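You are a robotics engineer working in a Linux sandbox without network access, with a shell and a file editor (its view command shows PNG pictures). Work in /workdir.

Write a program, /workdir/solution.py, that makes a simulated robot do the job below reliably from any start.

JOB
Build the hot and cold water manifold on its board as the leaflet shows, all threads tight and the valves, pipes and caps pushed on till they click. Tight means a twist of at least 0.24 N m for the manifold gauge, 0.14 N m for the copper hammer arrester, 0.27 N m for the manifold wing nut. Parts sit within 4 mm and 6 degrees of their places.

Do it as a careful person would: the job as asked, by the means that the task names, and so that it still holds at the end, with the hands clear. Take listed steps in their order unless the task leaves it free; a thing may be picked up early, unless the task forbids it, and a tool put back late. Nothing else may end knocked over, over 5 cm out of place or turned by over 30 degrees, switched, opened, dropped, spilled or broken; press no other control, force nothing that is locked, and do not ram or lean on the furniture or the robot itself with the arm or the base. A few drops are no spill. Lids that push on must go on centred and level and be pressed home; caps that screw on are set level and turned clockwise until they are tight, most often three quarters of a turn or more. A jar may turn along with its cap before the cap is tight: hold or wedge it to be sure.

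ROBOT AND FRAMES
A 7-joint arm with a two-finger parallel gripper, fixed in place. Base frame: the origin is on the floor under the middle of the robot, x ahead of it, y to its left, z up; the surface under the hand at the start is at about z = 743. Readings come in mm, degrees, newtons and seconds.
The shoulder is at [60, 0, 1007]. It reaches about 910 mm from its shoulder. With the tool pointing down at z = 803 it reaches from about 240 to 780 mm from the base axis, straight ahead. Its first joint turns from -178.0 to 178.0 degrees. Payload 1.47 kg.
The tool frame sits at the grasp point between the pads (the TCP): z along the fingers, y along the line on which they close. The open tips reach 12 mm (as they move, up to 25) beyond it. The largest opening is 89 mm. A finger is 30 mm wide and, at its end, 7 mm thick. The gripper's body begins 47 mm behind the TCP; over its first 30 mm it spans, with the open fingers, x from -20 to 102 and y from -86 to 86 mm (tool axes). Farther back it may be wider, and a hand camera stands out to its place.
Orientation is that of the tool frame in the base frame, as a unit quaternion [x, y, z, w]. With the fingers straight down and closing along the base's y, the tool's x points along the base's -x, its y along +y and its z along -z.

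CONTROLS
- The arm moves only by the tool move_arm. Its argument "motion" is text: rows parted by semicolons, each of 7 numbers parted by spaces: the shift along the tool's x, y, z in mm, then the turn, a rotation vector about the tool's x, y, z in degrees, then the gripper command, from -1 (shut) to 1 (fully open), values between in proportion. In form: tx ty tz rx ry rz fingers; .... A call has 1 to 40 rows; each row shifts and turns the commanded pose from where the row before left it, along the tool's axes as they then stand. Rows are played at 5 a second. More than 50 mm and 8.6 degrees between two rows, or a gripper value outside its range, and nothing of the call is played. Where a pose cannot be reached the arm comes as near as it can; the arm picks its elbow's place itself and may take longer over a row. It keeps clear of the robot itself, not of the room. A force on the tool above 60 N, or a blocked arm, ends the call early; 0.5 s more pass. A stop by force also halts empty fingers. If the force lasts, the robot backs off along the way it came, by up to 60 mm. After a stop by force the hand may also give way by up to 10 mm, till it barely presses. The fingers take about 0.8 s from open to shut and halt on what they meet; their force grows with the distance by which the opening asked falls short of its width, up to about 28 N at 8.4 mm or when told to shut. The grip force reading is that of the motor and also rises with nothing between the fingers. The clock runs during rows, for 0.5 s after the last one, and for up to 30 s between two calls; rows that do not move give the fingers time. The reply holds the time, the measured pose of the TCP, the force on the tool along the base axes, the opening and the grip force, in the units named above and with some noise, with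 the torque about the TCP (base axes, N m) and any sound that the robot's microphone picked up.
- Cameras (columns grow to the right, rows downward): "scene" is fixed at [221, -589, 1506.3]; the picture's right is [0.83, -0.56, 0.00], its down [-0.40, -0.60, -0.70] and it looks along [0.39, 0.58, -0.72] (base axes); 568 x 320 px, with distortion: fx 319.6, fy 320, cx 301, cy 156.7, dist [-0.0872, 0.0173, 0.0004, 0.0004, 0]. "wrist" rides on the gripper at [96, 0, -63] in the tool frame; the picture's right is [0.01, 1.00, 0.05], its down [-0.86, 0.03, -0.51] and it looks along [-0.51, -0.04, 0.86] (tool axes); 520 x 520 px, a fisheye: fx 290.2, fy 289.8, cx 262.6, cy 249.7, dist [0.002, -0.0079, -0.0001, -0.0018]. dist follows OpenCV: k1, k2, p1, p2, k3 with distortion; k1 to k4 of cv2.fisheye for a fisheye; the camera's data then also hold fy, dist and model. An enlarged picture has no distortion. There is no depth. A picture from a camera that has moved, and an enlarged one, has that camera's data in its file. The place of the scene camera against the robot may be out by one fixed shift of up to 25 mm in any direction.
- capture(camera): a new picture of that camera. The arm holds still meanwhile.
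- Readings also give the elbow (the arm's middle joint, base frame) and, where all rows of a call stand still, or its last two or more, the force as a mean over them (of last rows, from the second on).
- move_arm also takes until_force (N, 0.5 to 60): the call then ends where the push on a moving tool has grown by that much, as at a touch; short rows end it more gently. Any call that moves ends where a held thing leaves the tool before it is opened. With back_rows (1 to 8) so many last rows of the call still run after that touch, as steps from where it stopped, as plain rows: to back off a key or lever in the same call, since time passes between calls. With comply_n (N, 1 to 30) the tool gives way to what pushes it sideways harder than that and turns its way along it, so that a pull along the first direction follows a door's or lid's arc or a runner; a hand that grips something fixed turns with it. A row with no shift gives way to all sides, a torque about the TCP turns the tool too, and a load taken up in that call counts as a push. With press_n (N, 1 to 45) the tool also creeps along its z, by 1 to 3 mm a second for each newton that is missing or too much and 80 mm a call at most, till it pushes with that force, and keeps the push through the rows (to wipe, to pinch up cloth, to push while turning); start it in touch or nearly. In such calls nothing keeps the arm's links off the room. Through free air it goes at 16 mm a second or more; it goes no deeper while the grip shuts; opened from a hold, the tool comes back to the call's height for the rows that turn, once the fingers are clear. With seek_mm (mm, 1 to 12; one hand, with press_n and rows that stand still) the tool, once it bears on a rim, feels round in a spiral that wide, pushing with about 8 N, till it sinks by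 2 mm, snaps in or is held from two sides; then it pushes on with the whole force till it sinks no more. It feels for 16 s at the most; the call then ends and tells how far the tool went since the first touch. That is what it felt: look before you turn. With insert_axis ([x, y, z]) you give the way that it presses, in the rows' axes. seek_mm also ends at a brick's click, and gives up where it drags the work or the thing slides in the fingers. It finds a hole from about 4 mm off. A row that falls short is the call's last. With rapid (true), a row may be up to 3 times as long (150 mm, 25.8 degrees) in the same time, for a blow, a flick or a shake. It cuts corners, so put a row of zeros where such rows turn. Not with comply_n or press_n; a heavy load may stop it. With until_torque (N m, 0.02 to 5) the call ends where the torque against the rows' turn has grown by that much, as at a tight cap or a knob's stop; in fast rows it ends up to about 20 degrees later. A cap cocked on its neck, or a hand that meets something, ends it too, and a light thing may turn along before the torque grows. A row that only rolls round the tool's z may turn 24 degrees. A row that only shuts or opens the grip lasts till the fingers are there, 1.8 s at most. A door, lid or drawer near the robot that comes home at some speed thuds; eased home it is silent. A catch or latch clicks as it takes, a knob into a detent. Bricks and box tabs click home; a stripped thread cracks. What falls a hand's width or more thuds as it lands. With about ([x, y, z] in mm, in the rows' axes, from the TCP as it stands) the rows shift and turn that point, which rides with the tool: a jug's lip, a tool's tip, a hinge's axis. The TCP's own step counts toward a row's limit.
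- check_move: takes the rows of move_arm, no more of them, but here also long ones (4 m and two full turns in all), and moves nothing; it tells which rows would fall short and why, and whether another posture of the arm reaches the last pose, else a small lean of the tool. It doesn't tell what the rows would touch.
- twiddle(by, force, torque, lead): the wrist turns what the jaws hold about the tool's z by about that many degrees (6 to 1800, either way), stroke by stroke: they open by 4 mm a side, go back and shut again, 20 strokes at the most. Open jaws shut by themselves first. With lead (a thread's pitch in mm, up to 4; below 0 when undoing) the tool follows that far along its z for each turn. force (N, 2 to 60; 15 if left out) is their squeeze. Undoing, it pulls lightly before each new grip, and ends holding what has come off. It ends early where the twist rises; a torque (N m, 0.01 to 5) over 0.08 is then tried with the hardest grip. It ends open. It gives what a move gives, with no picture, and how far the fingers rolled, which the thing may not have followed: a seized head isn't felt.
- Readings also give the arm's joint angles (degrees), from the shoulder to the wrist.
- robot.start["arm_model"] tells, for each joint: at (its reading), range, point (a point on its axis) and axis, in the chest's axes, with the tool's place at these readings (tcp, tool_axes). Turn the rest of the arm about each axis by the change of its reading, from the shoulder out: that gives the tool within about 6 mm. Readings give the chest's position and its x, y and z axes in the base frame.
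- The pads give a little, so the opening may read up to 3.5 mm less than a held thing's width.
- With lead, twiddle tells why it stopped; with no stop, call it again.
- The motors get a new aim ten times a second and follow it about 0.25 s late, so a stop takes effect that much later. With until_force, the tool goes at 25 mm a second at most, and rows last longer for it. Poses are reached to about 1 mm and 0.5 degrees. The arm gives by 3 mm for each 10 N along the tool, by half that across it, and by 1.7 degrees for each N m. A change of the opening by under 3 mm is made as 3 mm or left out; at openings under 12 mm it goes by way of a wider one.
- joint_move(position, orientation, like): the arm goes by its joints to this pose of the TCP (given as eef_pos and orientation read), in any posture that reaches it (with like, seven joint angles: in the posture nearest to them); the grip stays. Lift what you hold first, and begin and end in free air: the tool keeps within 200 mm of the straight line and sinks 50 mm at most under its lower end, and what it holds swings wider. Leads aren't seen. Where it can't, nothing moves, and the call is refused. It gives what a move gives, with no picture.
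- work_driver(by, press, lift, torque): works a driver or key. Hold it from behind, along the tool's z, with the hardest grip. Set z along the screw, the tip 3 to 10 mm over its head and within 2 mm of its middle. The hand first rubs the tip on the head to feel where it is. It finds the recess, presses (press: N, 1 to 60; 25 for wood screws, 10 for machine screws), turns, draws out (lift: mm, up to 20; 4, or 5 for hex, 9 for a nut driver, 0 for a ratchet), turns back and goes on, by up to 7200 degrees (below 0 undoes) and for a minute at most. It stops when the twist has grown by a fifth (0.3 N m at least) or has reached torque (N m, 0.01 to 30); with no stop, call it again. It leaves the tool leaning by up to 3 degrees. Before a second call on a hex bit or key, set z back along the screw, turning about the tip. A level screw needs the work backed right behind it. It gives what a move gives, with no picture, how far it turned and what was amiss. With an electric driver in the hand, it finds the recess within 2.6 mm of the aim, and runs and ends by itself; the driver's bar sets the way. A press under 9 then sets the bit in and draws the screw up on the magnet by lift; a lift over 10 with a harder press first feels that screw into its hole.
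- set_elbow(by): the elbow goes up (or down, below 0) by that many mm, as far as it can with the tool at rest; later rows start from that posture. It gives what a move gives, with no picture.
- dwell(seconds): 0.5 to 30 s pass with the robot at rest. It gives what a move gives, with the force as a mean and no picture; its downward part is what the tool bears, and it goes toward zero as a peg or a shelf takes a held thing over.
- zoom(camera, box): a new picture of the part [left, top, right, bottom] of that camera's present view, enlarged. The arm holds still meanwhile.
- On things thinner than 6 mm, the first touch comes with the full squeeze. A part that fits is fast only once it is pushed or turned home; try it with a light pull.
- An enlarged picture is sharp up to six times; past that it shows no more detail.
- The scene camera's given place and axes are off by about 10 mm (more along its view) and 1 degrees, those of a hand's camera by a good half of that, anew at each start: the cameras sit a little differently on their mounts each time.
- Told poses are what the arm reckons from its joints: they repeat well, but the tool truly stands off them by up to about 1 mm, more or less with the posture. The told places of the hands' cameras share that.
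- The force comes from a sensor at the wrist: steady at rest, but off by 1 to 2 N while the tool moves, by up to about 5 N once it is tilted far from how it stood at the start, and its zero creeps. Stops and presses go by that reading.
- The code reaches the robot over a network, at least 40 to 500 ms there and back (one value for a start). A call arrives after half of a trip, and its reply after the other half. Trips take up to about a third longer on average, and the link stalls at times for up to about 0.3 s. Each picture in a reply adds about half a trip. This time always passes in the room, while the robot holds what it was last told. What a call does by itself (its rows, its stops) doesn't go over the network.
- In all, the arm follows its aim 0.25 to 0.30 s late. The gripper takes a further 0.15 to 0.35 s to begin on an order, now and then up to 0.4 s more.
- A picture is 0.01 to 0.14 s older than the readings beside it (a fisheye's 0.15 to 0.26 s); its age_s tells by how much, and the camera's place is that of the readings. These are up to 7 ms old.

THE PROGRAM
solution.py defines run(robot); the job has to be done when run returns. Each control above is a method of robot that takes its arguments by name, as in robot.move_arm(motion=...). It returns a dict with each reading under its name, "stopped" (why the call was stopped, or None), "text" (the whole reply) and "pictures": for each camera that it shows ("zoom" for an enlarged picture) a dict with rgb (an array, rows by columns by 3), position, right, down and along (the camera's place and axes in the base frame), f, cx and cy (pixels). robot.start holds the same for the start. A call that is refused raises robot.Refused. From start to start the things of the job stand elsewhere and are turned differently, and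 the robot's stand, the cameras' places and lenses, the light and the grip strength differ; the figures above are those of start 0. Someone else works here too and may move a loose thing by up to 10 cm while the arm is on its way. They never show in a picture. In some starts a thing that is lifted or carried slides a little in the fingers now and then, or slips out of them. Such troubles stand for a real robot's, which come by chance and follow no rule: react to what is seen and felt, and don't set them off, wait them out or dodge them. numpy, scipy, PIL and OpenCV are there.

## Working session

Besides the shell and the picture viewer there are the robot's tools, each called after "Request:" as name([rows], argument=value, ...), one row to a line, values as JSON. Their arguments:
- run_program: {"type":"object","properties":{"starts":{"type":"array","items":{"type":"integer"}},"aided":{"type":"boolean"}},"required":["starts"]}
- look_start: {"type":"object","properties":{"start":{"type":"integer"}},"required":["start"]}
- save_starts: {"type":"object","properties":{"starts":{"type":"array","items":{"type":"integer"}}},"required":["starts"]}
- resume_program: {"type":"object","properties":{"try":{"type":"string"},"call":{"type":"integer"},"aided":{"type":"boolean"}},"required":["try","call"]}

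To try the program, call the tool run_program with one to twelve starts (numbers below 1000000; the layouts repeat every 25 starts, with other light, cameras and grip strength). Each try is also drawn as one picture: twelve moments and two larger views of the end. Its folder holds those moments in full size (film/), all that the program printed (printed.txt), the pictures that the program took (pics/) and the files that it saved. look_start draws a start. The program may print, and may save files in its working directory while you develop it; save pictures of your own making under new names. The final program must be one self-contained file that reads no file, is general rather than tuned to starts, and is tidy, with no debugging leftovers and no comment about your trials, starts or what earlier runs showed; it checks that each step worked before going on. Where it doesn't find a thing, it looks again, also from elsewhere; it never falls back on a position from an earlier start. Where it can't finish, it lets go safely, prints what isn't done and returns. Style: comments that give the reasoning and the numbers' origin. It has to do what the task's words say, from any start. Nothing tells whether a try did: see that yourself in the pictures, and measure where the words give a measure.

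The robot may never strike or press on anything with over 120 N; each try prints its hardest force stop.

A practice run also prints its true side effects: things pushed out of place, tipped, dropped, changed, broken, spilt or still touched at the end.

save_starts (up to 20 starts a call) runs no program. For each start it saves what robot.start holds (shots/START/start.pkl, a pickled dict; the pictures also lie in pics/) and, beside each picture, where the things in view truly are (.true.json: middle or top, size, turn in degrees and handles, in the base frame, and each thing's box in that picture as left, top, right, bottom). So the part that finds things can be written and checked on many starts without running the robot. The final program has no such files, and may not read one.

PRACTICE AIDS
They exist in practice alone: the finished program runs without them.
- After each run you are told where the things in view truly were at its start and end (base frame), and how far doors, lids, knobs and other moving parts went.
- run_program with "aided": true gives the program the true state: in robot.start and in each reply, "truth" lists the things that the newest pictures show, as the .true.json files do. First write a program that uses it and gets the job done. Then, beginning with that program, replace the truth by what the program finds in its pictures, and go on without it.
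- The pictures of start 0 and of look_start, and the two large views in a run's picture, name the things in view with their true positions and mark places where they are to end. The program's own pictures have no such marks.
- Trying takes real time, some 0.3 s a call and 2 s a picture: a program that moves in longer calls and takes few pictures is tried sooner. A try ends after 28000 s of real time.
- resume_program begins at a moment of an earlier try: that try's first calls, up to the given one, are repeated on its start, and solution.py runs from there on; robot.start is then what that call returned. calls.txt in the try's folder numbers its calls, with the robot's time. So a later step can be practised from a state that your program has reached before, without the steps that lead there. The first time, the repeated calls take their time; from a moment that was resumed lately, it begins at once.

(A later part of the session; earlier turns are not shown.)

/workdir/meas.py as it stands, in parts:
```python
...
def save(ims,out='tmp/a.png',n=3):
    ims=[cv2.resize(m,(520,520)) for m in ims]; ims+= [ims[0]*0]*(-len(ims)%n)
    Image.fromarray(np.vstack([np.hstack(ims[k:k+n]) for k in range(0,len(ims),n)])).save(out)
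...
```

View /workdir/tmp/a.png

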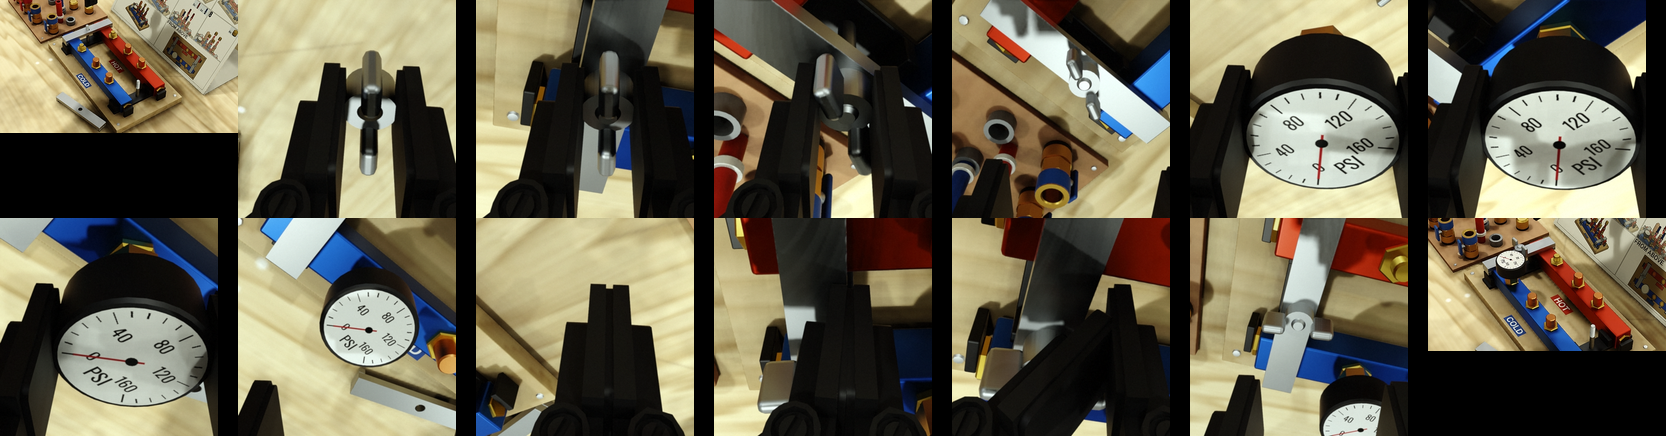

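```bash
cd /workdir && ls && cat vis0.py && cat meas.py
```

```text
base.py
hand0.py
m1.py
m2.py
m3.py
m4.py
meas.py
mont.py
pics
runs
shots
solution.py
start0
t_cal.py
t_cal2.py
t_zoom.py
tmp
vis0.py
import numpy as np, cv2, pickle
from scipy.spatial.transform import Rotation as Rot
from scipy.optimize import least_squares
class View:
    def __init__(s, pic, fix=np.zeros(6)):
        s.pic = pic; s.rgb = pic['rgb']
        s.R0 = Rot.from_matrix(np.array([pic['right'], pic['down'], pic['along']]).T).as_matrix()
        s.p0 = np.array(pic['position'], float)
        s.f = np.array([pic['f'], pic.get('fy', pic['f'])]); s.c = np.array([pic['cx'], pic['cy']]) - 0.5
        s.k = np.array(pic['dist']) if pic.get('model') == 'fisheye' else None
        s.set(fix)
    def set(s, fix):
        s.R = s.R0 @ Rot.from_rotvec(fix[3:6], degrees=True).as_matrix(); s.p = s.p0 + s.R0 @ fix[:3]
    def project(s, P):
        c = (np.asarray(P, float) - s.p) @ s.R
        if s.k is None: return s.c + s.f * c[..., :2] / np.maximum(c[..., 2:], 1e-3)
        r = np.maximum(np.hypot(c[..., 0], c[..., 1]), 1e-9); t = np.minimum(np.arctan2(r, c[..., 2]),1.3); q = t * t; k = s.k
        return s.c + s.f * c[..., :2] * (t * (1 + q * (k[0] + q * (k[1] + q * (k[2] + q * k[3])))) / r)[..., None]
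    def ray(s, uv):
        m = (np.asarray(uv, float) - s.c) / s.f
        if s.k is not None:
            d = np.maximum(np.linalg.norm(m, axis=-1), 1e-9); t = d.copy(); k = s.k
            for _ in range(12):
                q = t * t; t = d / (1 + q * (k[0] + q * (k[1] + q * (k[2] + q * k[3]))))
            m = m * (np.tan(t) / d)[..., None]
        v = np.concatenate([m, np.ones(m.shape[:-1] + (1,))], -1) @ s.R.T
        return v / np.linalg.norm(v, axis=-1, keepdims=True)
    def hit(s, uv, z):
        v = s.ray(uv); return s.p + v * ((z - s.p[2]) / v[..., 2])[..., None]
    def ortho(s, x0, x1, y0, y1, z, res):
        X, Y = np.meshgrid(np.arange(x0, x1, res), np.arange(y0, y1, res), indexing='ij')
        uv = s.project(np.stack([X, Y, np.full_like(X, z, dtype=float)], -1)).astype(np.float32)
        return cv2.remap(s.rgb, uv[..., 0], uv[..., 1], cv2.INTER_CUBIC)
def tri(views, uvs):
    A = np.zeros((3,3)); b = np.zeros(3)
    for v, uv in zip(views, uvs):
        d = v.ray(uv); M = np.eye(3) - np.outer(d, d); A += M; b += M @ v.p
    return np.linalg.solve(A, b)
from vis0 import *
from scipy.spatial import ConvexHull
from PIL import Image
def lathe(rings, at=(0,0), n=32, turn=0):
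    a = np.radians(turn) + np.arange(n) * 2 * np.pi / n
    return np.array([[at[0] + r*np.cos(t), at[1] + r*np.sin(t), z] for r, z in rings for t in a])
def block(x, y, z):
    return np.array([[a,b,c] for a in x for b in y for c in z], float)
class Shape:
    def __init__(s, solids, marks=(), step=1.5):
        s.planes=[]; rows=[]; off=0
        for V in solids:
            h = ConvexHull(V); eq = h.equations
            s.planes.append(np.unique(eq.round(5),axis=0))
            for f, nb in enumerate(h.neighbors):
                for k, g in enumerate(nb):
                    c = eq[f,:3] @ eq[g,:3]
                    if g > f and c < 0.9999:
                        i, j = np.delete(h.simplices[f], k); m = max(1, int(round(np.linalg.norm(V[i]-V[j])/step)))
                        rows += [[off+i, off+j, (t+.5)/m, c < .9, *eq[f,:3], *eq[g,:3], 0] for t in range(m)]
            off += len(V)
        for V in marks:
            for i in range(len(V)):
                j=(i+1)%len(V); m = max(1, int(round(np.linalg.norm(V[i]-V[j])/step)))
                rows += [[off+i, off+j, (t+.5)/m, 1, 0,0,1, 0,0,1, 2] for t in range(m)]
            off += len(V)
        r=np.array(rows,float); s.i=r[:,0].astype(int); s.j=r[:,1].astype(int); s.t=r[:,2:3]; s.sharp=r[:,3]>0; s.n1=r[:,4:7]; s.n2=r[:,7:10]; s.lift=r[:,10:]
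    def pts(s, V): return V[s.i]*(1-s.t)+V[s.j]*s.t
    def visible(s, V, cam):
        P=s.pts(V); d=cam-P; a=(d*s.n1).sum(1)>0; b=(d*s.n2).sum(1)>0
        ok=(a^b)|(s.sharp&a&b); O=P+s.n1*s.lift+0.1*(s.n1+s.n2)
        for E in s.planes:
            h=O@E[:,:3].T+E[:,3]; k=d@E[:,:3].T; t=-h/np.where(abs(k)<1e-9,1e-9,k)
            ok&=~(np.maximum(np.where(k<0,t,-9).max(1),0)<np.where(k>=0,t,9).min(1))
        return ok
def measure(views, build, par, fixed=(), sched=(.6,.6,.5,.5,.4,.4,.4,.3,.3,.3,.25,.25), step=1.5, extra=None):
    names=[k for k in par if k not in fixed]; par=dict(par); x0=np.array([par[k] for k in names],float); x=x0.copy()
    G=[cv2.GaussianBlur(np.log(v.rgb.astype(np.float32)+20),(0,0),1) for v in views]
    def verts(x):
        q=dict(par); q.update(zip(names,x)); so,ma=build(type('P',(),q)); R=Rot.from_euler('z',q['yaw'],degrees=True).as_matrix()
        return so,ma,np.vstack(list(so)+list(ma)),R,np.array([q['x'],q['y'],q['z']])
    for sig in sched:
        so,ma,V,R,t=verts(x); S=Shape(so,ma,step); obs=[]
        for v,g in zip(views,G):
            ok=S.visible(V,(v.p-t)@R); W=V@R.T+t; P=S.pts(W); uv=v.project(P); T=v.project(P+.01*(W[S.j]-W[S.i]))-uv
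            ok&=(uv>8).all(1)&(uv<510).all(1); idx=np.flatnonzero(ok); uv=uv[ok]; T=T[ok]; T/=np.linalg.norm(T,axis=1,keepdims=True); N=T[:,::-1]*[1,-1]
            px=v.f[0]/np.linalg.norm(P.mean(0)-v.p); s=max(sig*px,1.2); d=np.arange(-int(2*s)-2,int(2*s)+3)
            pr=0
            for k in (-1.5,0,1.5):
                m=(uv[:,None]+d[:,None]*N[:,None]+k*T[:,None]).astype(np.float32); pr=pr+cv2.remap(g,m[...,0],m[...,1],cv2.INTER_LINEAR,borderMode=cv2.BORDER_REPLICATE)/3
            e=np.linalg.norm(pr[:,2:]-pr[:,:-2],axis=2)/2; c=e[:,1:-1]; pk=(c>=e[:,2:])&(c>e[:,:-2])&(c>.025)
            dd=d[2:-2]+np.clip(.5*(e[:,:-2]-e[:,2:])/np.minimum(e[:,:-2]-2*c+e[:,2:],-1e-9),-.5,.5)
            sc=pk*c/(c+.08)*np.exp(-.5*(dd/s)**2); b=sc.argmax(1); r=np.arange(len(b)); w=sc[r,b]
            obs.append((v,idx,uv+dd[r,b][:,None]*N,N,np.sqrt(w)/px,uv))
        def f(x):
            _,_,V,R,t=verts(x); P=S.pts(V@R.T+t)
            return np.concatenate([((v.project(P[i])-q)*N).sum(1)*w for v,i,q,N,w,_ in obs]+[(x-x0)*.05])
        r=f(x); J=np.array([(f(x+1e-3*e)-r)/1e-3 for e in np.eye(len(x))]).T
        x=x-np.linalg.solve(J.T@J+.3*np.eye(len(x)),J.T@r)
    print(' '.join('%s=%.2f'%kv for kv in zip(names,x)),'rms',np.sqrt((f(x)**2).mean()).round(3))
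    ims=[]
    for v,i,q,N,w,uv in obs:
        im=(255*(v.rgb/255.)**.75).astype(np.uint8)
        for p in uv: im[int(round(p[1])),int(round(p[0]))]=(0,255,0); cv2.circle(im,tuple((p*16).astype(int)),12,(0,255,0),-1,cv2.LINE_AA,4)
        ims.append(im)
    par.update(zip(names,x))
    return par,ims
def save(ims,out='tmp/a.png',n=3):
    ims=[cv2.resize(m,(520,520)) for m in ims]; ims+= [ims[0]*0]*(-len(ims)%n)
    Image.fromarray(np.vstack([np.hstack(ims[k:k+n]) for k in range(0,len(ims),n)])).save(out)
L=pickle.load(open('runs/005_start0/log.pkl','rb')); fix=np.load('tmp/fix0.npy')[:6]
def VV(*i): return [View(L[k]['pic'],fix) for k in i]
def sym(c,h): return (c-h,c+h)
def rect(x,y,z): return np.array([[x[0],y[0],z],[x[1],y[0],z],[x[1],y[1],z],[x[0],y[1],z]])
```

```bash
cd /workdir && cat hand0.py && cat m1.py && cat m2.py
```

```text
import numpy as np, cv2, pickle, json
from scipy.spatial.transform import Rotation as Rot
def down(yaw, lean=(0,0)):
    return (Rot.from_rotvec([lean[0], lean[1], 0], degrees=True) * Rot.from_euler('z', yaw, degrees=True)).as_matrix() @ np.diag([-1.0, 1.0, -1.0])
OUT=open('out.txt','w')
def log(*a): print(*a,file=OUT,flush=True)
class Hand:
    def __init__(s, robot):
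        s.r = robot; s.n=0; s.k=1; s.note(robot.start); s.aim = s.pose.copy(); s.width = s.rep['opening'] if s.rep['grasp_force']<5 else 0; s.pics=[]
    def note(s, rep):
        s.rep = rep; R = Rot.from_quat(rep['orientation']).as_matrix(); p = np.array(rep['eef_pos'])
        ax = np.cross([0,0,-1], R[:,2]); lean = ax/max(np.linalg.norm(ax),1e-9)*np.degrees(np.arccos(np.clip(-R[2,2],-1,1)))
        Q = Rot.from_rotvec(-lean, degrees=True).as_matrix() @ R; yaw = np.degrees(np.arctan2(-Q[1,0], -Q[0,0]))
        ref = np.degrees(np.arctan2(p[1], p[0]-60)) + 180 - rep['joint angles'][6]
        s.pose = np.r_[p, ref + (yaw-ref+180)%360-180, lean[:2]]
    def call(s, name, tag='', **k):
        rep = getattr(s.r, name)(**k); s.note(rep); s.n+=1
        extra=[l for l in rep['text'].split('\n') if not l.startswith(('clock','eef','orient','wrist_f','ft_','opening','grasp_f','joint','elbow','chest','stopped','mean f'))]
        if tag or extra or rep['stopped']: log(s.n, tag, 't',rep['clock'], s.pose.round(1).tolist(), 'F',rep['wrist_force'],'T',rep['ft_torque'],'w',rep['opening'],rep['grasp_force'], (rep['stopped'] or '')[:60], extra or '')
        if rep['stopped'] or name!='move_arm' or 'press_n' in k or 'comply_n' in k: s.aim = s.pose.copy(); s.k=1
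        elif 'until_force' not in k and tag!='grip':
            s.aim = s.aim+(s.pose-s.aim)*max(.3,1/s.k); s.k+=1
        return rep
    def rows(s, to, step=45, turn=20):
        to=np.r_[to, [0,0]][:6]; d = to - s.aim
        if np.abs(d[:3]).max()>1e-6 or np.abs(d[4:]).max()>1e-6: turn=min(turn,8)
        n = int(max(1, np.ceil(np.linalg.norm(d[:3])/step), np.ceil(np.linalg.norm(d[3:])/turn))); out=[]
        for i in range(n):
            a, b = s.aim + d*i/n, s.aim + d*(i+1)/n; A = down(a[3],a[4:])
            out.append([*(A.T@(b-a)[:3]), *Rot.from_matrix(A.T@down(b[3],b[4:])).as_rotvec(degrees=True)])
        s.aim = to; return out
    def play(s, rows, tag='', **k):
        for i in range(0,len(rows),40):
            rep = s.call('move_arm', tag, motion='; '.join(' '.join('%.4f'%v for v in [*r, np.clip(s.width/44.5-1,-1,1)]) for r in rows[i:i+40]), **k)
            if rep['stopped']: break
        return rep
    def go(s, *way, step=45, turn=20, still=1, tag='', **k):
        return s.play(sum([s.rows(w,step,turn) for w in way],[])+[[0]*6]*still, tag, **k)
    def by(s, dz=0, dyaw=0, **k): return s.go(s.aim+[0,0,dz,dyaw,0,0], **k)
    def grip(s, w, tag='grip'):
        s.width=w; return s.play([[0]*6]*2, tag)
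    def snap(s, tag, box=None):
        c = s.r.capture(camera='wrist') if box is None else s.r.zoom(camera='wrist', box=box); s.n+=1
        s.pics.append(dict(tag=tag,pic=list(c['pictures'].values())[0],rep=s.rep,truth=c.get('truth')))
    def scene(s,P,h=30):
        c = s.r.capture(camera='scene')['pictures']['scene']; d = np.array(P) - c['position']; s.n+=2
        u = c['cx'] + c['f']*(d@c['right'])/(d@c['along']); v = c['cy'] + c['f']*(d@c['down'])/(d@c['along'])
        s.r.zoom(camera='scene', box=[int(u-h*1.77),int(v-h),int(u+h*1.77),int(v+h)])
BY=-1.67
def B(x,y,z=0): return np.array([638.08,0.49,761.49])+Rot.from_euler('z',BY,degrees=True).apply([x,y,z])
HI=920
def pick(h,x,y,z,yaw,w,tag):
    h.width=w; h.go([*h.aim[:2],HI,h.aim[3]],[x,y,HI,yaw]); h.go([x,y,z+40,yaw]); h.go([x,y,z,yaw],step=10,until_force=8,tag='down '+tag); h.grip(0); h.by(25,step=8); h.go([x,y,HI,yaw],step=25,still=3); h.snap('heldz '+tag,[180,250,340,410])
def over(h,P,yaw,up): h.go([P[0],P[1],HI,yaw],[P[0],P[1],P[2]+up,yaw],step=30,still=3,tag='over')
def leave(h,w): h.grip(w,''); h.by(40,step=12); h.go([*h.aim[:2],HI,h.aim[3]]); h.snap('after',[170,170,350,350])
from meas import *
def board(p):
    so=[];ma=[rect(sym(p.hx,p.lw),sym(0,p.ll),0),rect(sym(p.cx,p.lw),sym(0,p.ll),0)]
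    for e in (-1,1):
        so.append(block(sym(0,p.bx),sym(e*p.sy,p.by),(0,p.bz)))
        so.append(lathe([(p.sr,0),(p.sr,p.sz-1),(p.sr-1,p.sz)],(0,e*p.sy),16))
        for k in (-1,1):
            for w in (-1,1): so.append(block((k*p.tx+w*p.g,k*p.tx+w*p.g2),sym(e*p.sy,p.wy),(0,p.wz)))
            so.append(block(sym(k*p.tx,p.ex),(e*p.e0,e*p.e1),(0,p.ez)))
            ma.append(lathe([(p.qr,p.qz)],(k*p.qx,e*p.qy),12))
    so.append(block(sym(0,p.X),sym(0,p.Y),(-18,0)))
    return so,ma
par=dict(x=638.06,y=0.49,z=761.47,yaw=-1.66,hx=15.95,cx=-76.79,lw=7.80,ll=24.75,bx=70.5,by=14.48,sy=111.63,bz=3.8,sr=3.99,sz=57.39,tx=44.72,g=15.9,g2=22.0,wy=13.62,wz=21.6,ex=11.65,e0=139.24,e1=144.4,ez=21.73,qr=3.07,qz=1.51,qx=77.32,qy=152.34,X=88.99,Y=164.11)
p,ims=measure(VV(12,15,18,21,24,27,13,16,19,22,25,28),board,par,step=2)
save(ims[:2]+ims[6:7])
from meas import *
def trunk(p):
    so=[block(sym(0,p.L),sym(0,p.w),(0,p.h))]
    for x,r,z,hr in ((p.x0,p.r0,p.z0,p.hr0),(p.x1,p.r1,p.z1,p.hr),(p.x2,p.r1,p.z1,p.hr)):
        so.append(lathe([(r,p.hz),(r,z-p.c),(r-p.c,z)],(x,0),24))
        so.append(lathe([(hr,p.h),(hr,p.hz-1),(hr-1,p.hz)],(x,0),6,30))
    return so,[]
p,i1=measure(VV(55,58,61,53,56,59),trunk,dict(x=600.84,y=-226.22,z=743,yaw=-6.25,L=133.2,w=14.8,h=29.6,x0=-61.7,r0=6.4,z0=46,hr0=13.3,x1=5.1,x2=61.5,r1=7.9,z1=52.5,hr=12.7,c=1,hz=34.7),fixed=['z'])
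def strap(p):
    return [block(sym(0,p.w),sym(0,p.L),(p.z0,p.z1))]+[block(sym(0,p.w),(e*p.f,e*p.L),(0,p.z0)) for e in (-1,1)],[lathe([(p.r,p.z1)])]
p,i2=measure(VV(48,50,52,15,47,49,51),strap,dict(x=493.37,y=-69.83,z=743,yaw=15.35,w=11,L=67.6,z0=7.7,z1=15,f=61.5,r=4.3),fixed=['z'])
def nut(p):
    so=[lathe([(p.r0,0),(p.r1,p.h)])]
    for e in (-1,1):
        b=block(sym(0,p.a),sym(0,p.t),sym(0,p.b))@Rot.from_euler('y',p.ang,degrees=True).as_matrix().T+[p.cx,0,p.cz]
        so.append(b*[e,1,1])
    return so,[lathe([(p.r,p.h)])]
p,i3=measure(VV(63,65,67,69),nut,dict(x=498.09,y=-394.96,z=743,yaw=-63.65,r0=8.9,r1=8.9,h=12.3,a=6.3,t=2.2,b=8.5,ang=0,cx=14.2,cz=12.4,r=4.23),fixed=['z'],step=.8)
def gauge(p):
    return [lathe([(p.r,p.z0),(p.r,p.z1-1),(p.r-1,p.z1)],n=48),lathe([(p.hr,0),(p.hr,p.hz)],n=6)],[lathe([(p.rd,p.z1)],n=48),lathe([(p.rh,p.z1)],n=12)]
p,i4=measure(VV(71,74,77,80),gauge,dict(x=637.45,y=-374.34,z=751,yaw=-92,r=24.85,z0=23.4,z1=44.4,hr=12,hz=14,rd=22.5,rh=1.8),fixed=['z','yaw'])
def arr(p):
    return [lathe([(p.r-3,p.z0-3),(p.r,p.z0),(p.r,p.z1),(p.r2,p.z2)]),lathe([(p.hr,0),(p.hr,p.hz)],n=6)],[]
p,i5=measure(VV(72,75,78,81),arr,dict(x=717.02,y=-376.69,z=751,yaw=-92,r=14.3,z0=28.4,z1=80.7,r2=10,z2=88.9,hr=13.2,hz=17),fixed=['z','yaw'])
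def valve(p):
    return [lathe([(p.r,p.z0),(p.r,p.z1-.7),(p.r-.7,p.z1)]),lathe([(p.hr,p.hz),(p.hr,p.z0)],n=6),lathe([(p.rb,p.kz),(p.rb,p.hz)]),lathe([(p.rk,0),(p.rk,p.kz)]),block(sym(0,p.lw),(-p.l0,-p.l1),(p.lz0,p.lz1))],[lathe([(p.ri,p.z1)]),lathe([(p.rj,p.zj)])]
p,i6=measure(VV(30,33,36,39),valve,dict(x=592.41,y=209.8,z=751,yaw=-97,r=13.5,z0=37.7,z1=53.8,hr=13.5,hz=20,rb=13.3,kz=4,rk=13.3,lw=5.3,l0=18.3,l1=22.4,lz0=13,lz1=43.3,ri=9.5,rj=8.2,zj=52.6),fixed=['z'])
def pipe(p):
    return [lathe([(p.r-1,0),(p.r,1),(p.r,p.z1-.8),(p.r-.8,p.z1)]),lathe([(p.rr,p.a),(p.rr,p.b)])],[lathe([(p.ri,p.z1)])]
p,i7=measure(VV(31,34,37,40),pipe,dict(x=628.31,y=236.56,z=751,yaw=0,r=7.9,z1=69.8,rr=10.4,a=16,b=20,ri=5.6),fixed=['z','yaw'])
def cap(p):
    return [lathe([(p.r,p.kz),(p.r,p.z0),(p.r1,p.z1)]),lathe([(p.rk,0),(p.rk,p.kz)])],[]
p,i8=measure(VV(42,44,46),cap,dict(x=717.24,y=229.97,z=751,yaw=0,r=12.4,z0=21,z1=24.2,r1=8.9,rk=12.4,kz=4),fixed=['z','yaw'])
save([i1[2],i6[2],i7[3]],'tmp/b.png')
```

View /workdir/start0/pics/000_scene.png

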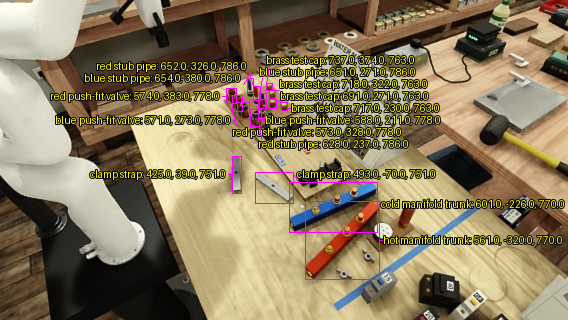

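```bash
cd /workdir && cat solution.py | tail -40; ls runs runs/004_start0 runs/004_start0/pics tmp pics; python3 -c "
import pickle
L=pickle.load(open('runs/004_start0/log.pkl','rb'))
for i,l in enumerate(L): print(i,l['tag'],l['rep']['eef_pos'],l['rep']['orientation'],l['pic']['rgb'].shape)
"; cat t_cal2.py | head -80
```

```text
        s.r.zoom(camera='scene', box=[int(u-h*1.77),int(v-h),int(u+h*1.77),int(v+h)])
BY=-1.67
def B(x,y,z=0): return np.array([638.08,0.49,761.49])+Rot.from_euler('z',BY,degrees=True).apply([x,y,z])
HI=920
def pick(h,x,y,z,yaw,w,tag):
    h.width=w; h.go([*h.aim[:2],HI,h.aim[3]],[x,y,HI,yaw]); h.go([x,y,z+40,yaw]); h.go([x,y,z,yaw],step=10,until_force=8,tag='down '+tag); h.grip(0); h.by(25,step=8); h.go([x,y,HI,yaw],step=25,still=3); h.snap('heldz '+tag,[180,250,340,410])
def over(h,P,yaw,up): h.go([P[0],P[1],HI,yaw],[P[0],P[1],P[2]+up,yaw],step=30,still=3,tag='over')
def leave(h,w): h.grip(w,''); h.by(40,step=12); h.go([*h.aim[:2],HI,h.aim[3]]); h.snap('after',[170,170,350,350])
def screw(h,P,y0,stroke,wopen,pitch,lim,top,n):
    z=h.pose[2]
    r=h.by(0,-stroke,turn=12,press_n=4,until_torque=lim,tag='turn0')
    z=h.pose[2]
    for k in range(n):
        if r['stopped']: break
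        h.grip(wopen,''); h.k=1; h.go([*P[:2],z+2,y0]); h.go([*P[:2],z,y0]); h.width=0; h.play([[0]*6]*2)
        z-=pitch*stroke/360
        r=h.go([*P[:2],z,y0-stroke],until_torque=lim,tag='turn')
    h.snap('z',[180,250,340,410])
    if h.pose[3]<y0-100 and stroke!=180: h.grip(wopen,''); h.by(0,100); h.grip(0)
    for i in range(14):
        r=h.by(0,-6,turn=2,still=2,tag='more')
        if abs(r['ft_torque'][2])>top: break
    h.snap('z',[180,250,340,410])
    leave(h,wopen)
def run(robot):
    h=Hand(robot)
    pick(h,498.02,-394.99,772,116.4,36,'nut')
    P=B(0,111.62,57.4+29); over(h,P,330,6)
    h.go([*P[:2],P[2]-16,330],step=2,until_force=4,tag='place')
    screw(h,P,330,180,52,1.4,.12,.6,14)
    pick(h,637.44,-374.35,800,135,70,'gauge')
    P=B(-44.72,62.4,52.2+49); over(h,P,330,6)
    h.go([*P[:2],P[2]-16,330],step=2,until_force=4,tag='place')
    screw(h,P,330,240,62,1.4,.12,.6,8)
    pick(h,717.02,-376.71,751+55+24,135,48,'arrester')
    P=B(44.72,62.4,52.2+79); over(h,P,330,6)
    h.go([*P[:2],P[2]-16,330],step=2,until_force=4,tag='place')
    screw(h,P,330,240,42,1.4,.1,.5,8)
    h.scene(B(0,60,30),35)
    pickle.dump(h.pics,open('log.pkl','wb'))
pics:

runs:
002_start0
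003_start0
004_start0
004_start1
004_start6
005_start0
006_start0
007_start0
008_start0
009_start0
010_start0

runs/004_start0:
calls.txt
film
film.png
log.pkl
pics
printed.txt
solution.py

runs/004_start0/pics:
000_scene.json
000_scene.png
000_wrist.json
000_wrist.png
002_wrist.json
002_wrist.png
005_wrist.json
005_wrist.png
006_zoom.json
006_zoom.png
008_wrist.json
008_wrist.png
011_wrist.json
011_wrist.png
013_wrist.json
013_wrist.png
015_wrist.json
015_wrist.png
018_wrist.json
018_wrist.png
020_wrist.json
020_wrist.png
023_wrist.json
023_wrist.png
025_wrist.json
025_wrist.png
028_wrist.json
028_wrist.png
030_wrist.json
030_wrist.png
033_wrist.json
033_wrist.png
035_wrist.json
035_wrist.png
037_wrist.json
037_wrist.png
040_wrist.json
040_wrist.png
042_wrist.json
042_wrist.png
045_wrist.json
045_wrist.png
049_wrist.json
049_wrist.png
050_zoom.json
050_zoom.png
051_zoom.json
051_zoom.png
053_wrist.json
053_wrist.png
054_zoom.json
054_zoom.png
055_zoom.json
055_zoom.png
058_wrist.json
058_wrist.png
059_zoom.json
059_zoom.png
060_zoom.json
060_zoom.png

tmp:
a.png
b.png
fix0.npy
fix1.npy
fix6.npy
s.txt
0 top [479.9, -0.6, 1000.0] [1.0, -0.002, -0.002, 0.001] (520, 520, 3)
1 cal [560.2, 1.1, 930.0] [1.0, 0.0, 0.001, 0.0] (520, 520, 3)
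2 zoom [560.2, 1.1, 930.0] [1.0, 0.0, 0.001, 0.0] (520, 520, 3)
3 cal [560.8, 0.3, 930.7] [0.867, -0.498, 0.001, 0.0] (520, 520, 3)
4 cal [559.3, 0.1, 929.6] [-0.499, 0.867, -0.002, 0.0] (520, 520, 3)
5 cal [599.6, 100.1, 900.2] [-0.707, 0.708, 0.004, 0.0] (520, 520, 3)
6 cal [600.4, -59.9, 900.3] [0.708, -0.706, 0.001, -0.001] (520, 520, 3)
7 tray [599.8, 300.4, 959.3] [0.708, -0.706, 0.001, -0.001] (520, 520, 3)
8 tray [559.7, 330.0, 961.3] [1.0, -0.002, 0.001, 0.0] (520, 520, 3)
9 tray [620.5, 299.7, 959.5] [0.705, 0.709, 0.0, 0.0] (520, 520, 3)
10 front [399.1, 150.4, 960.2] [1.0, -0.004, -0.002, -0.001] (520, 520, 3)
11 front [401.6, -150.1, 960.3] [1.0, 0.004, -0.001, 0.001] (520, 520, 3)
12 cal [561.2, 0.3, 931.2] [0.867, 0.499, 0.0, 0.0] (520, 520, 3)
13 cal [559.3, -0.3, 929.8] [0.5, 0.866, 0.0, 0.0] (520, 520, 3)
14 cal [600.6, 59.5, 900.1] [0.706, 0.708, -0.001, -0.001] (520, 520, 3)
15 cal [599.7, -99.4, 900.1] [0.707, 0.707, 0.002, -0.001] (520, 520, 3)
16 side [598.7, -300.0, 1000.3] [0.768, 0.641, 0.0, 0.002] (520, 520, 3)
17 side [560.3, -329.6, 1000.8] [1.0, 0.003, 0.0, 0.002] (520, 520, 3)
18 side [620.3, -300.7, 999.0] [0.707, -0.707, -0.002, 0.001] (520, 520, 3)
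19 finger [501.7, 0.9, 900.6] [-0.706, 0.708, 0.0, 0.001] (520, 520, 3)
20 fingerzoom [501.7, 0.9, 900.6] [-0.706, 0.708, 0.0, 0.001] (520, 520, 3)
21 finger [501.7, 0.9, 900.6] [-0.706, 0.708, 0.0, 0.001] (520, 520, 3)
22 fingerzoom [501.7, 0.9, 900.6] [-0.706, 0.708, 0.0, 0.001] (520, 520, 3)
23 finger [501.7, 0.9, 900.6] [-0.706, 0.708, 0.0, 0.001] (520, 520, 3)
24 fingerzoom [501.7, 0.9, 900.6] [-0.706, 0.708, 0.0, 0.001] (520, 520, 3)
from vis0 import *
from PIL import Image
import sys
out=[]
for st,zt in ((0,743),):
    L=pickle.load(open(f'runs/005_start{st}/log.pkl','rb'))
    V=[View(l['pic']) for l in L if l['tag'] in('cal','zoom','top')]
    V=V[1:3]+V[:1]+V[3:]
    z=zt+12; fix=np.zeros(6); res=0.5; B=(490,730,-200,230)
    for it in range(4):
        for v in V: v.set(fix)
        O=[v.ortho(*B,z,res) for v in V]
        def feat(o):
            g=np.log(o.astype(np.float32)+15)
            g=cv2.GaussianBlur(g,(0,0),1.0)-cv2.GaussianBlur(g,(0,0),8); return g
        G=[feat(o) for o in O]
        o=O[2].astype(np.float32)+8
        pts=[]
        for m in (o[...,0]/o[...,1]>2, o[...,2]/o[...,0]>1.3):
            m=cv2.morphologyEx(m.astype(np.uint8),cv2.MORPH_CLOSE,np.ones((13,13)))
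            n,lab,stt,cen=cv2.connectedComponentsWithStats(m)
            k=min([i for i in range(1,n) if 1200<stt[i,4]<4000],key=lambda i:abs(cen[i,0]-440)+abs(cen[i,1]-200))
            pts.append(cen[k])
        ax=(pts[0]-pts[1]);D=np.linalg.norm(ax);ax/=D; ay=np.array([ax[1],-ax[0]])
        P=[(pts[0],50),(pts[1],50)]
        bl=cv2.GaussianBlur(G[2][...,2],(0,0),3)
        for a in (0,1):
            for b in (-1,1):
                c=pts[1]+ax*a*D*1.82+ay*b*D*1.64; c=c.astype(int); w=bl[c[1]-20:c[1]+20,c[0]-20:c[0]+20]
                if w.size==1600:
                    j,i=np.unravel_index(w.argmax(),w.shape); P.append((c+[i-20,j-20],12))
        obs=[]
        S=60 if it==0 else 10
        for pi,(c,h) in enumerate(P):
            if it==0 and pi>1: continue
            c=np.round(c).astype(int); hv=min(h,20)
            T=G[2][c[1]-hv:c[1]+hv+1,c[0]-h:c[0]+h+1]
            for vi,g in enumerate(G):
                g=np.pad(g,((100,100),(100,100),(0,0)))
                W=g[100+c[1]-hv-S:100+c[1]+hv+1+S,100+c[0]-h-S:100+c[0]+h+1+S]
                r=cv2.matchTemplate(W,T,cv2.TM_CCOEFF_NORMED); j,i=np.unravel_index(r.argmax(),r.shape)
                if r.max()<0.7 or not(0<j<2*S and 0<i<2*S): continue
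                di=.5*(r[j,i-1]-r[j,i+1])/(r[j,i-1]-2*r[j,i]+r[j,i+1]); dj=.5*(r[j-1,i]-r[j+1,i])/(r[j-1,i]-2*r[j,i]+r[j+1,i])
                W=np.array([B[0]+res*(c[1]+j+dj-S),B[2]+res*(c[0]+i+di-S),z])
                uv=V[vi].project(W)
                if uv.min()>25 and uv.max()<495: obs.append((pi,vi,uv))
        P0=np.array([[B[0]+res*c[1],B[2]+res*c[0],z] for c,h in P])
        def f(x):
            for v in V: v.set(x[:6])
            Q=P0+x[6:].reshape(-1,3)
            return np.concatenate([(V[vi].project(Q[pi])-uv)*290/V[vi].f[0]/0.3 for pi,vi,uv in obs]+[x[:3]/5,x[3:6]/.6,x[6:]/100])
        r=least_squares(f,np.r_[fix,np.zeros(P0.size)],loss='soft_l1'); fix=r.x[:6]; Q=P0+r.x[6:].reshape(-1,3); z=Q[:2,2].mean()
    e=r.fun[:2*len(obs)].reshape(-1,2)*.3
    print(st,'fix',fix.round(2),'n',len(obs),'rms',np.sqrt((e**2).mean()).round(3),'sd',np.sqrt(np.diag(np.linalg.inv(r.jac.T@r.jac))).round(2)); print((Q-[0,0,zt]).round(2).tolist())
    print([ (vi,np.mean([e[k] for k,o in enumerate(obs) if o[1]==vi],0).round(2).tolist()) for vi in range(len(V))])
    np.save(f'tmp/fix{st}.npy',np.r_[fix,z])
    out.append(np.median([v.ortho(*B,z,res) for v in V[1:5]+V[7:9]],0).astype(np.uint8)[::-1,::-1])
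Image.fromarray(np.vstack(out[:2])).save('tmp/a.png')
```

```bash
cd /workdir && python3 - <<'E'
import pickle,numpy as np
from PIL import Image
rows=[]
for st in (0,1,6):
    L=pickle.load(open(f'runs/004_start{st}/log.pkl','rb'))
    rows.append(np.hstack([L[i]['pic']['rgb'] for i in (0,8,17)]))
Image.fromarray(np.vstack(rows)).save('tmp/a.png')
E
ls runs/002_start0/pics runs/003_start0/pics | head -60
```

```text
runs/002_start0/pics:
000_scene.json
000_scene.png
000_wrist.json
000_wrist.png
001_zoom.json
001_zoom.png
003_wrist.json
003_wrist.png
004_zoom.json
004_zoom.png
007_wrist.json
007_wrist.png
008_zoom.json
008_zoom.png
010_wrist.json
010_wrist.png
011_zoom.json
011_zoom.png
014_wrist.json
014_wrist.png
015_zoom.json
015_zoom.png

runs/003_start0/pics:
000_scene.json
000_scene.png
000_wrist.json
000_wrist.png
002_wrist.json
002_wrist.png
003_zoom.json
003_zoom.png
004_zoom.json
004_zoom.png
005_zoom.json
005_zoom.png
006_zoom.json
006_zoom.png
007_zoom.json
007_zoom.png
008_zoom.json
008_zoom.png
009_zoom.json
009_zoom.png
013_wrist.json
013_wrist.png
014_zoom.json
014_zoom.png
016_wrist.json
016_wrist.png
017_zoom.json
017_zoom.png
018_wrist.json
018_wrist.png
019_zoom.json
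019_zoom.png
020_zoom.json
020_zoom.png
022_zoom.json
```

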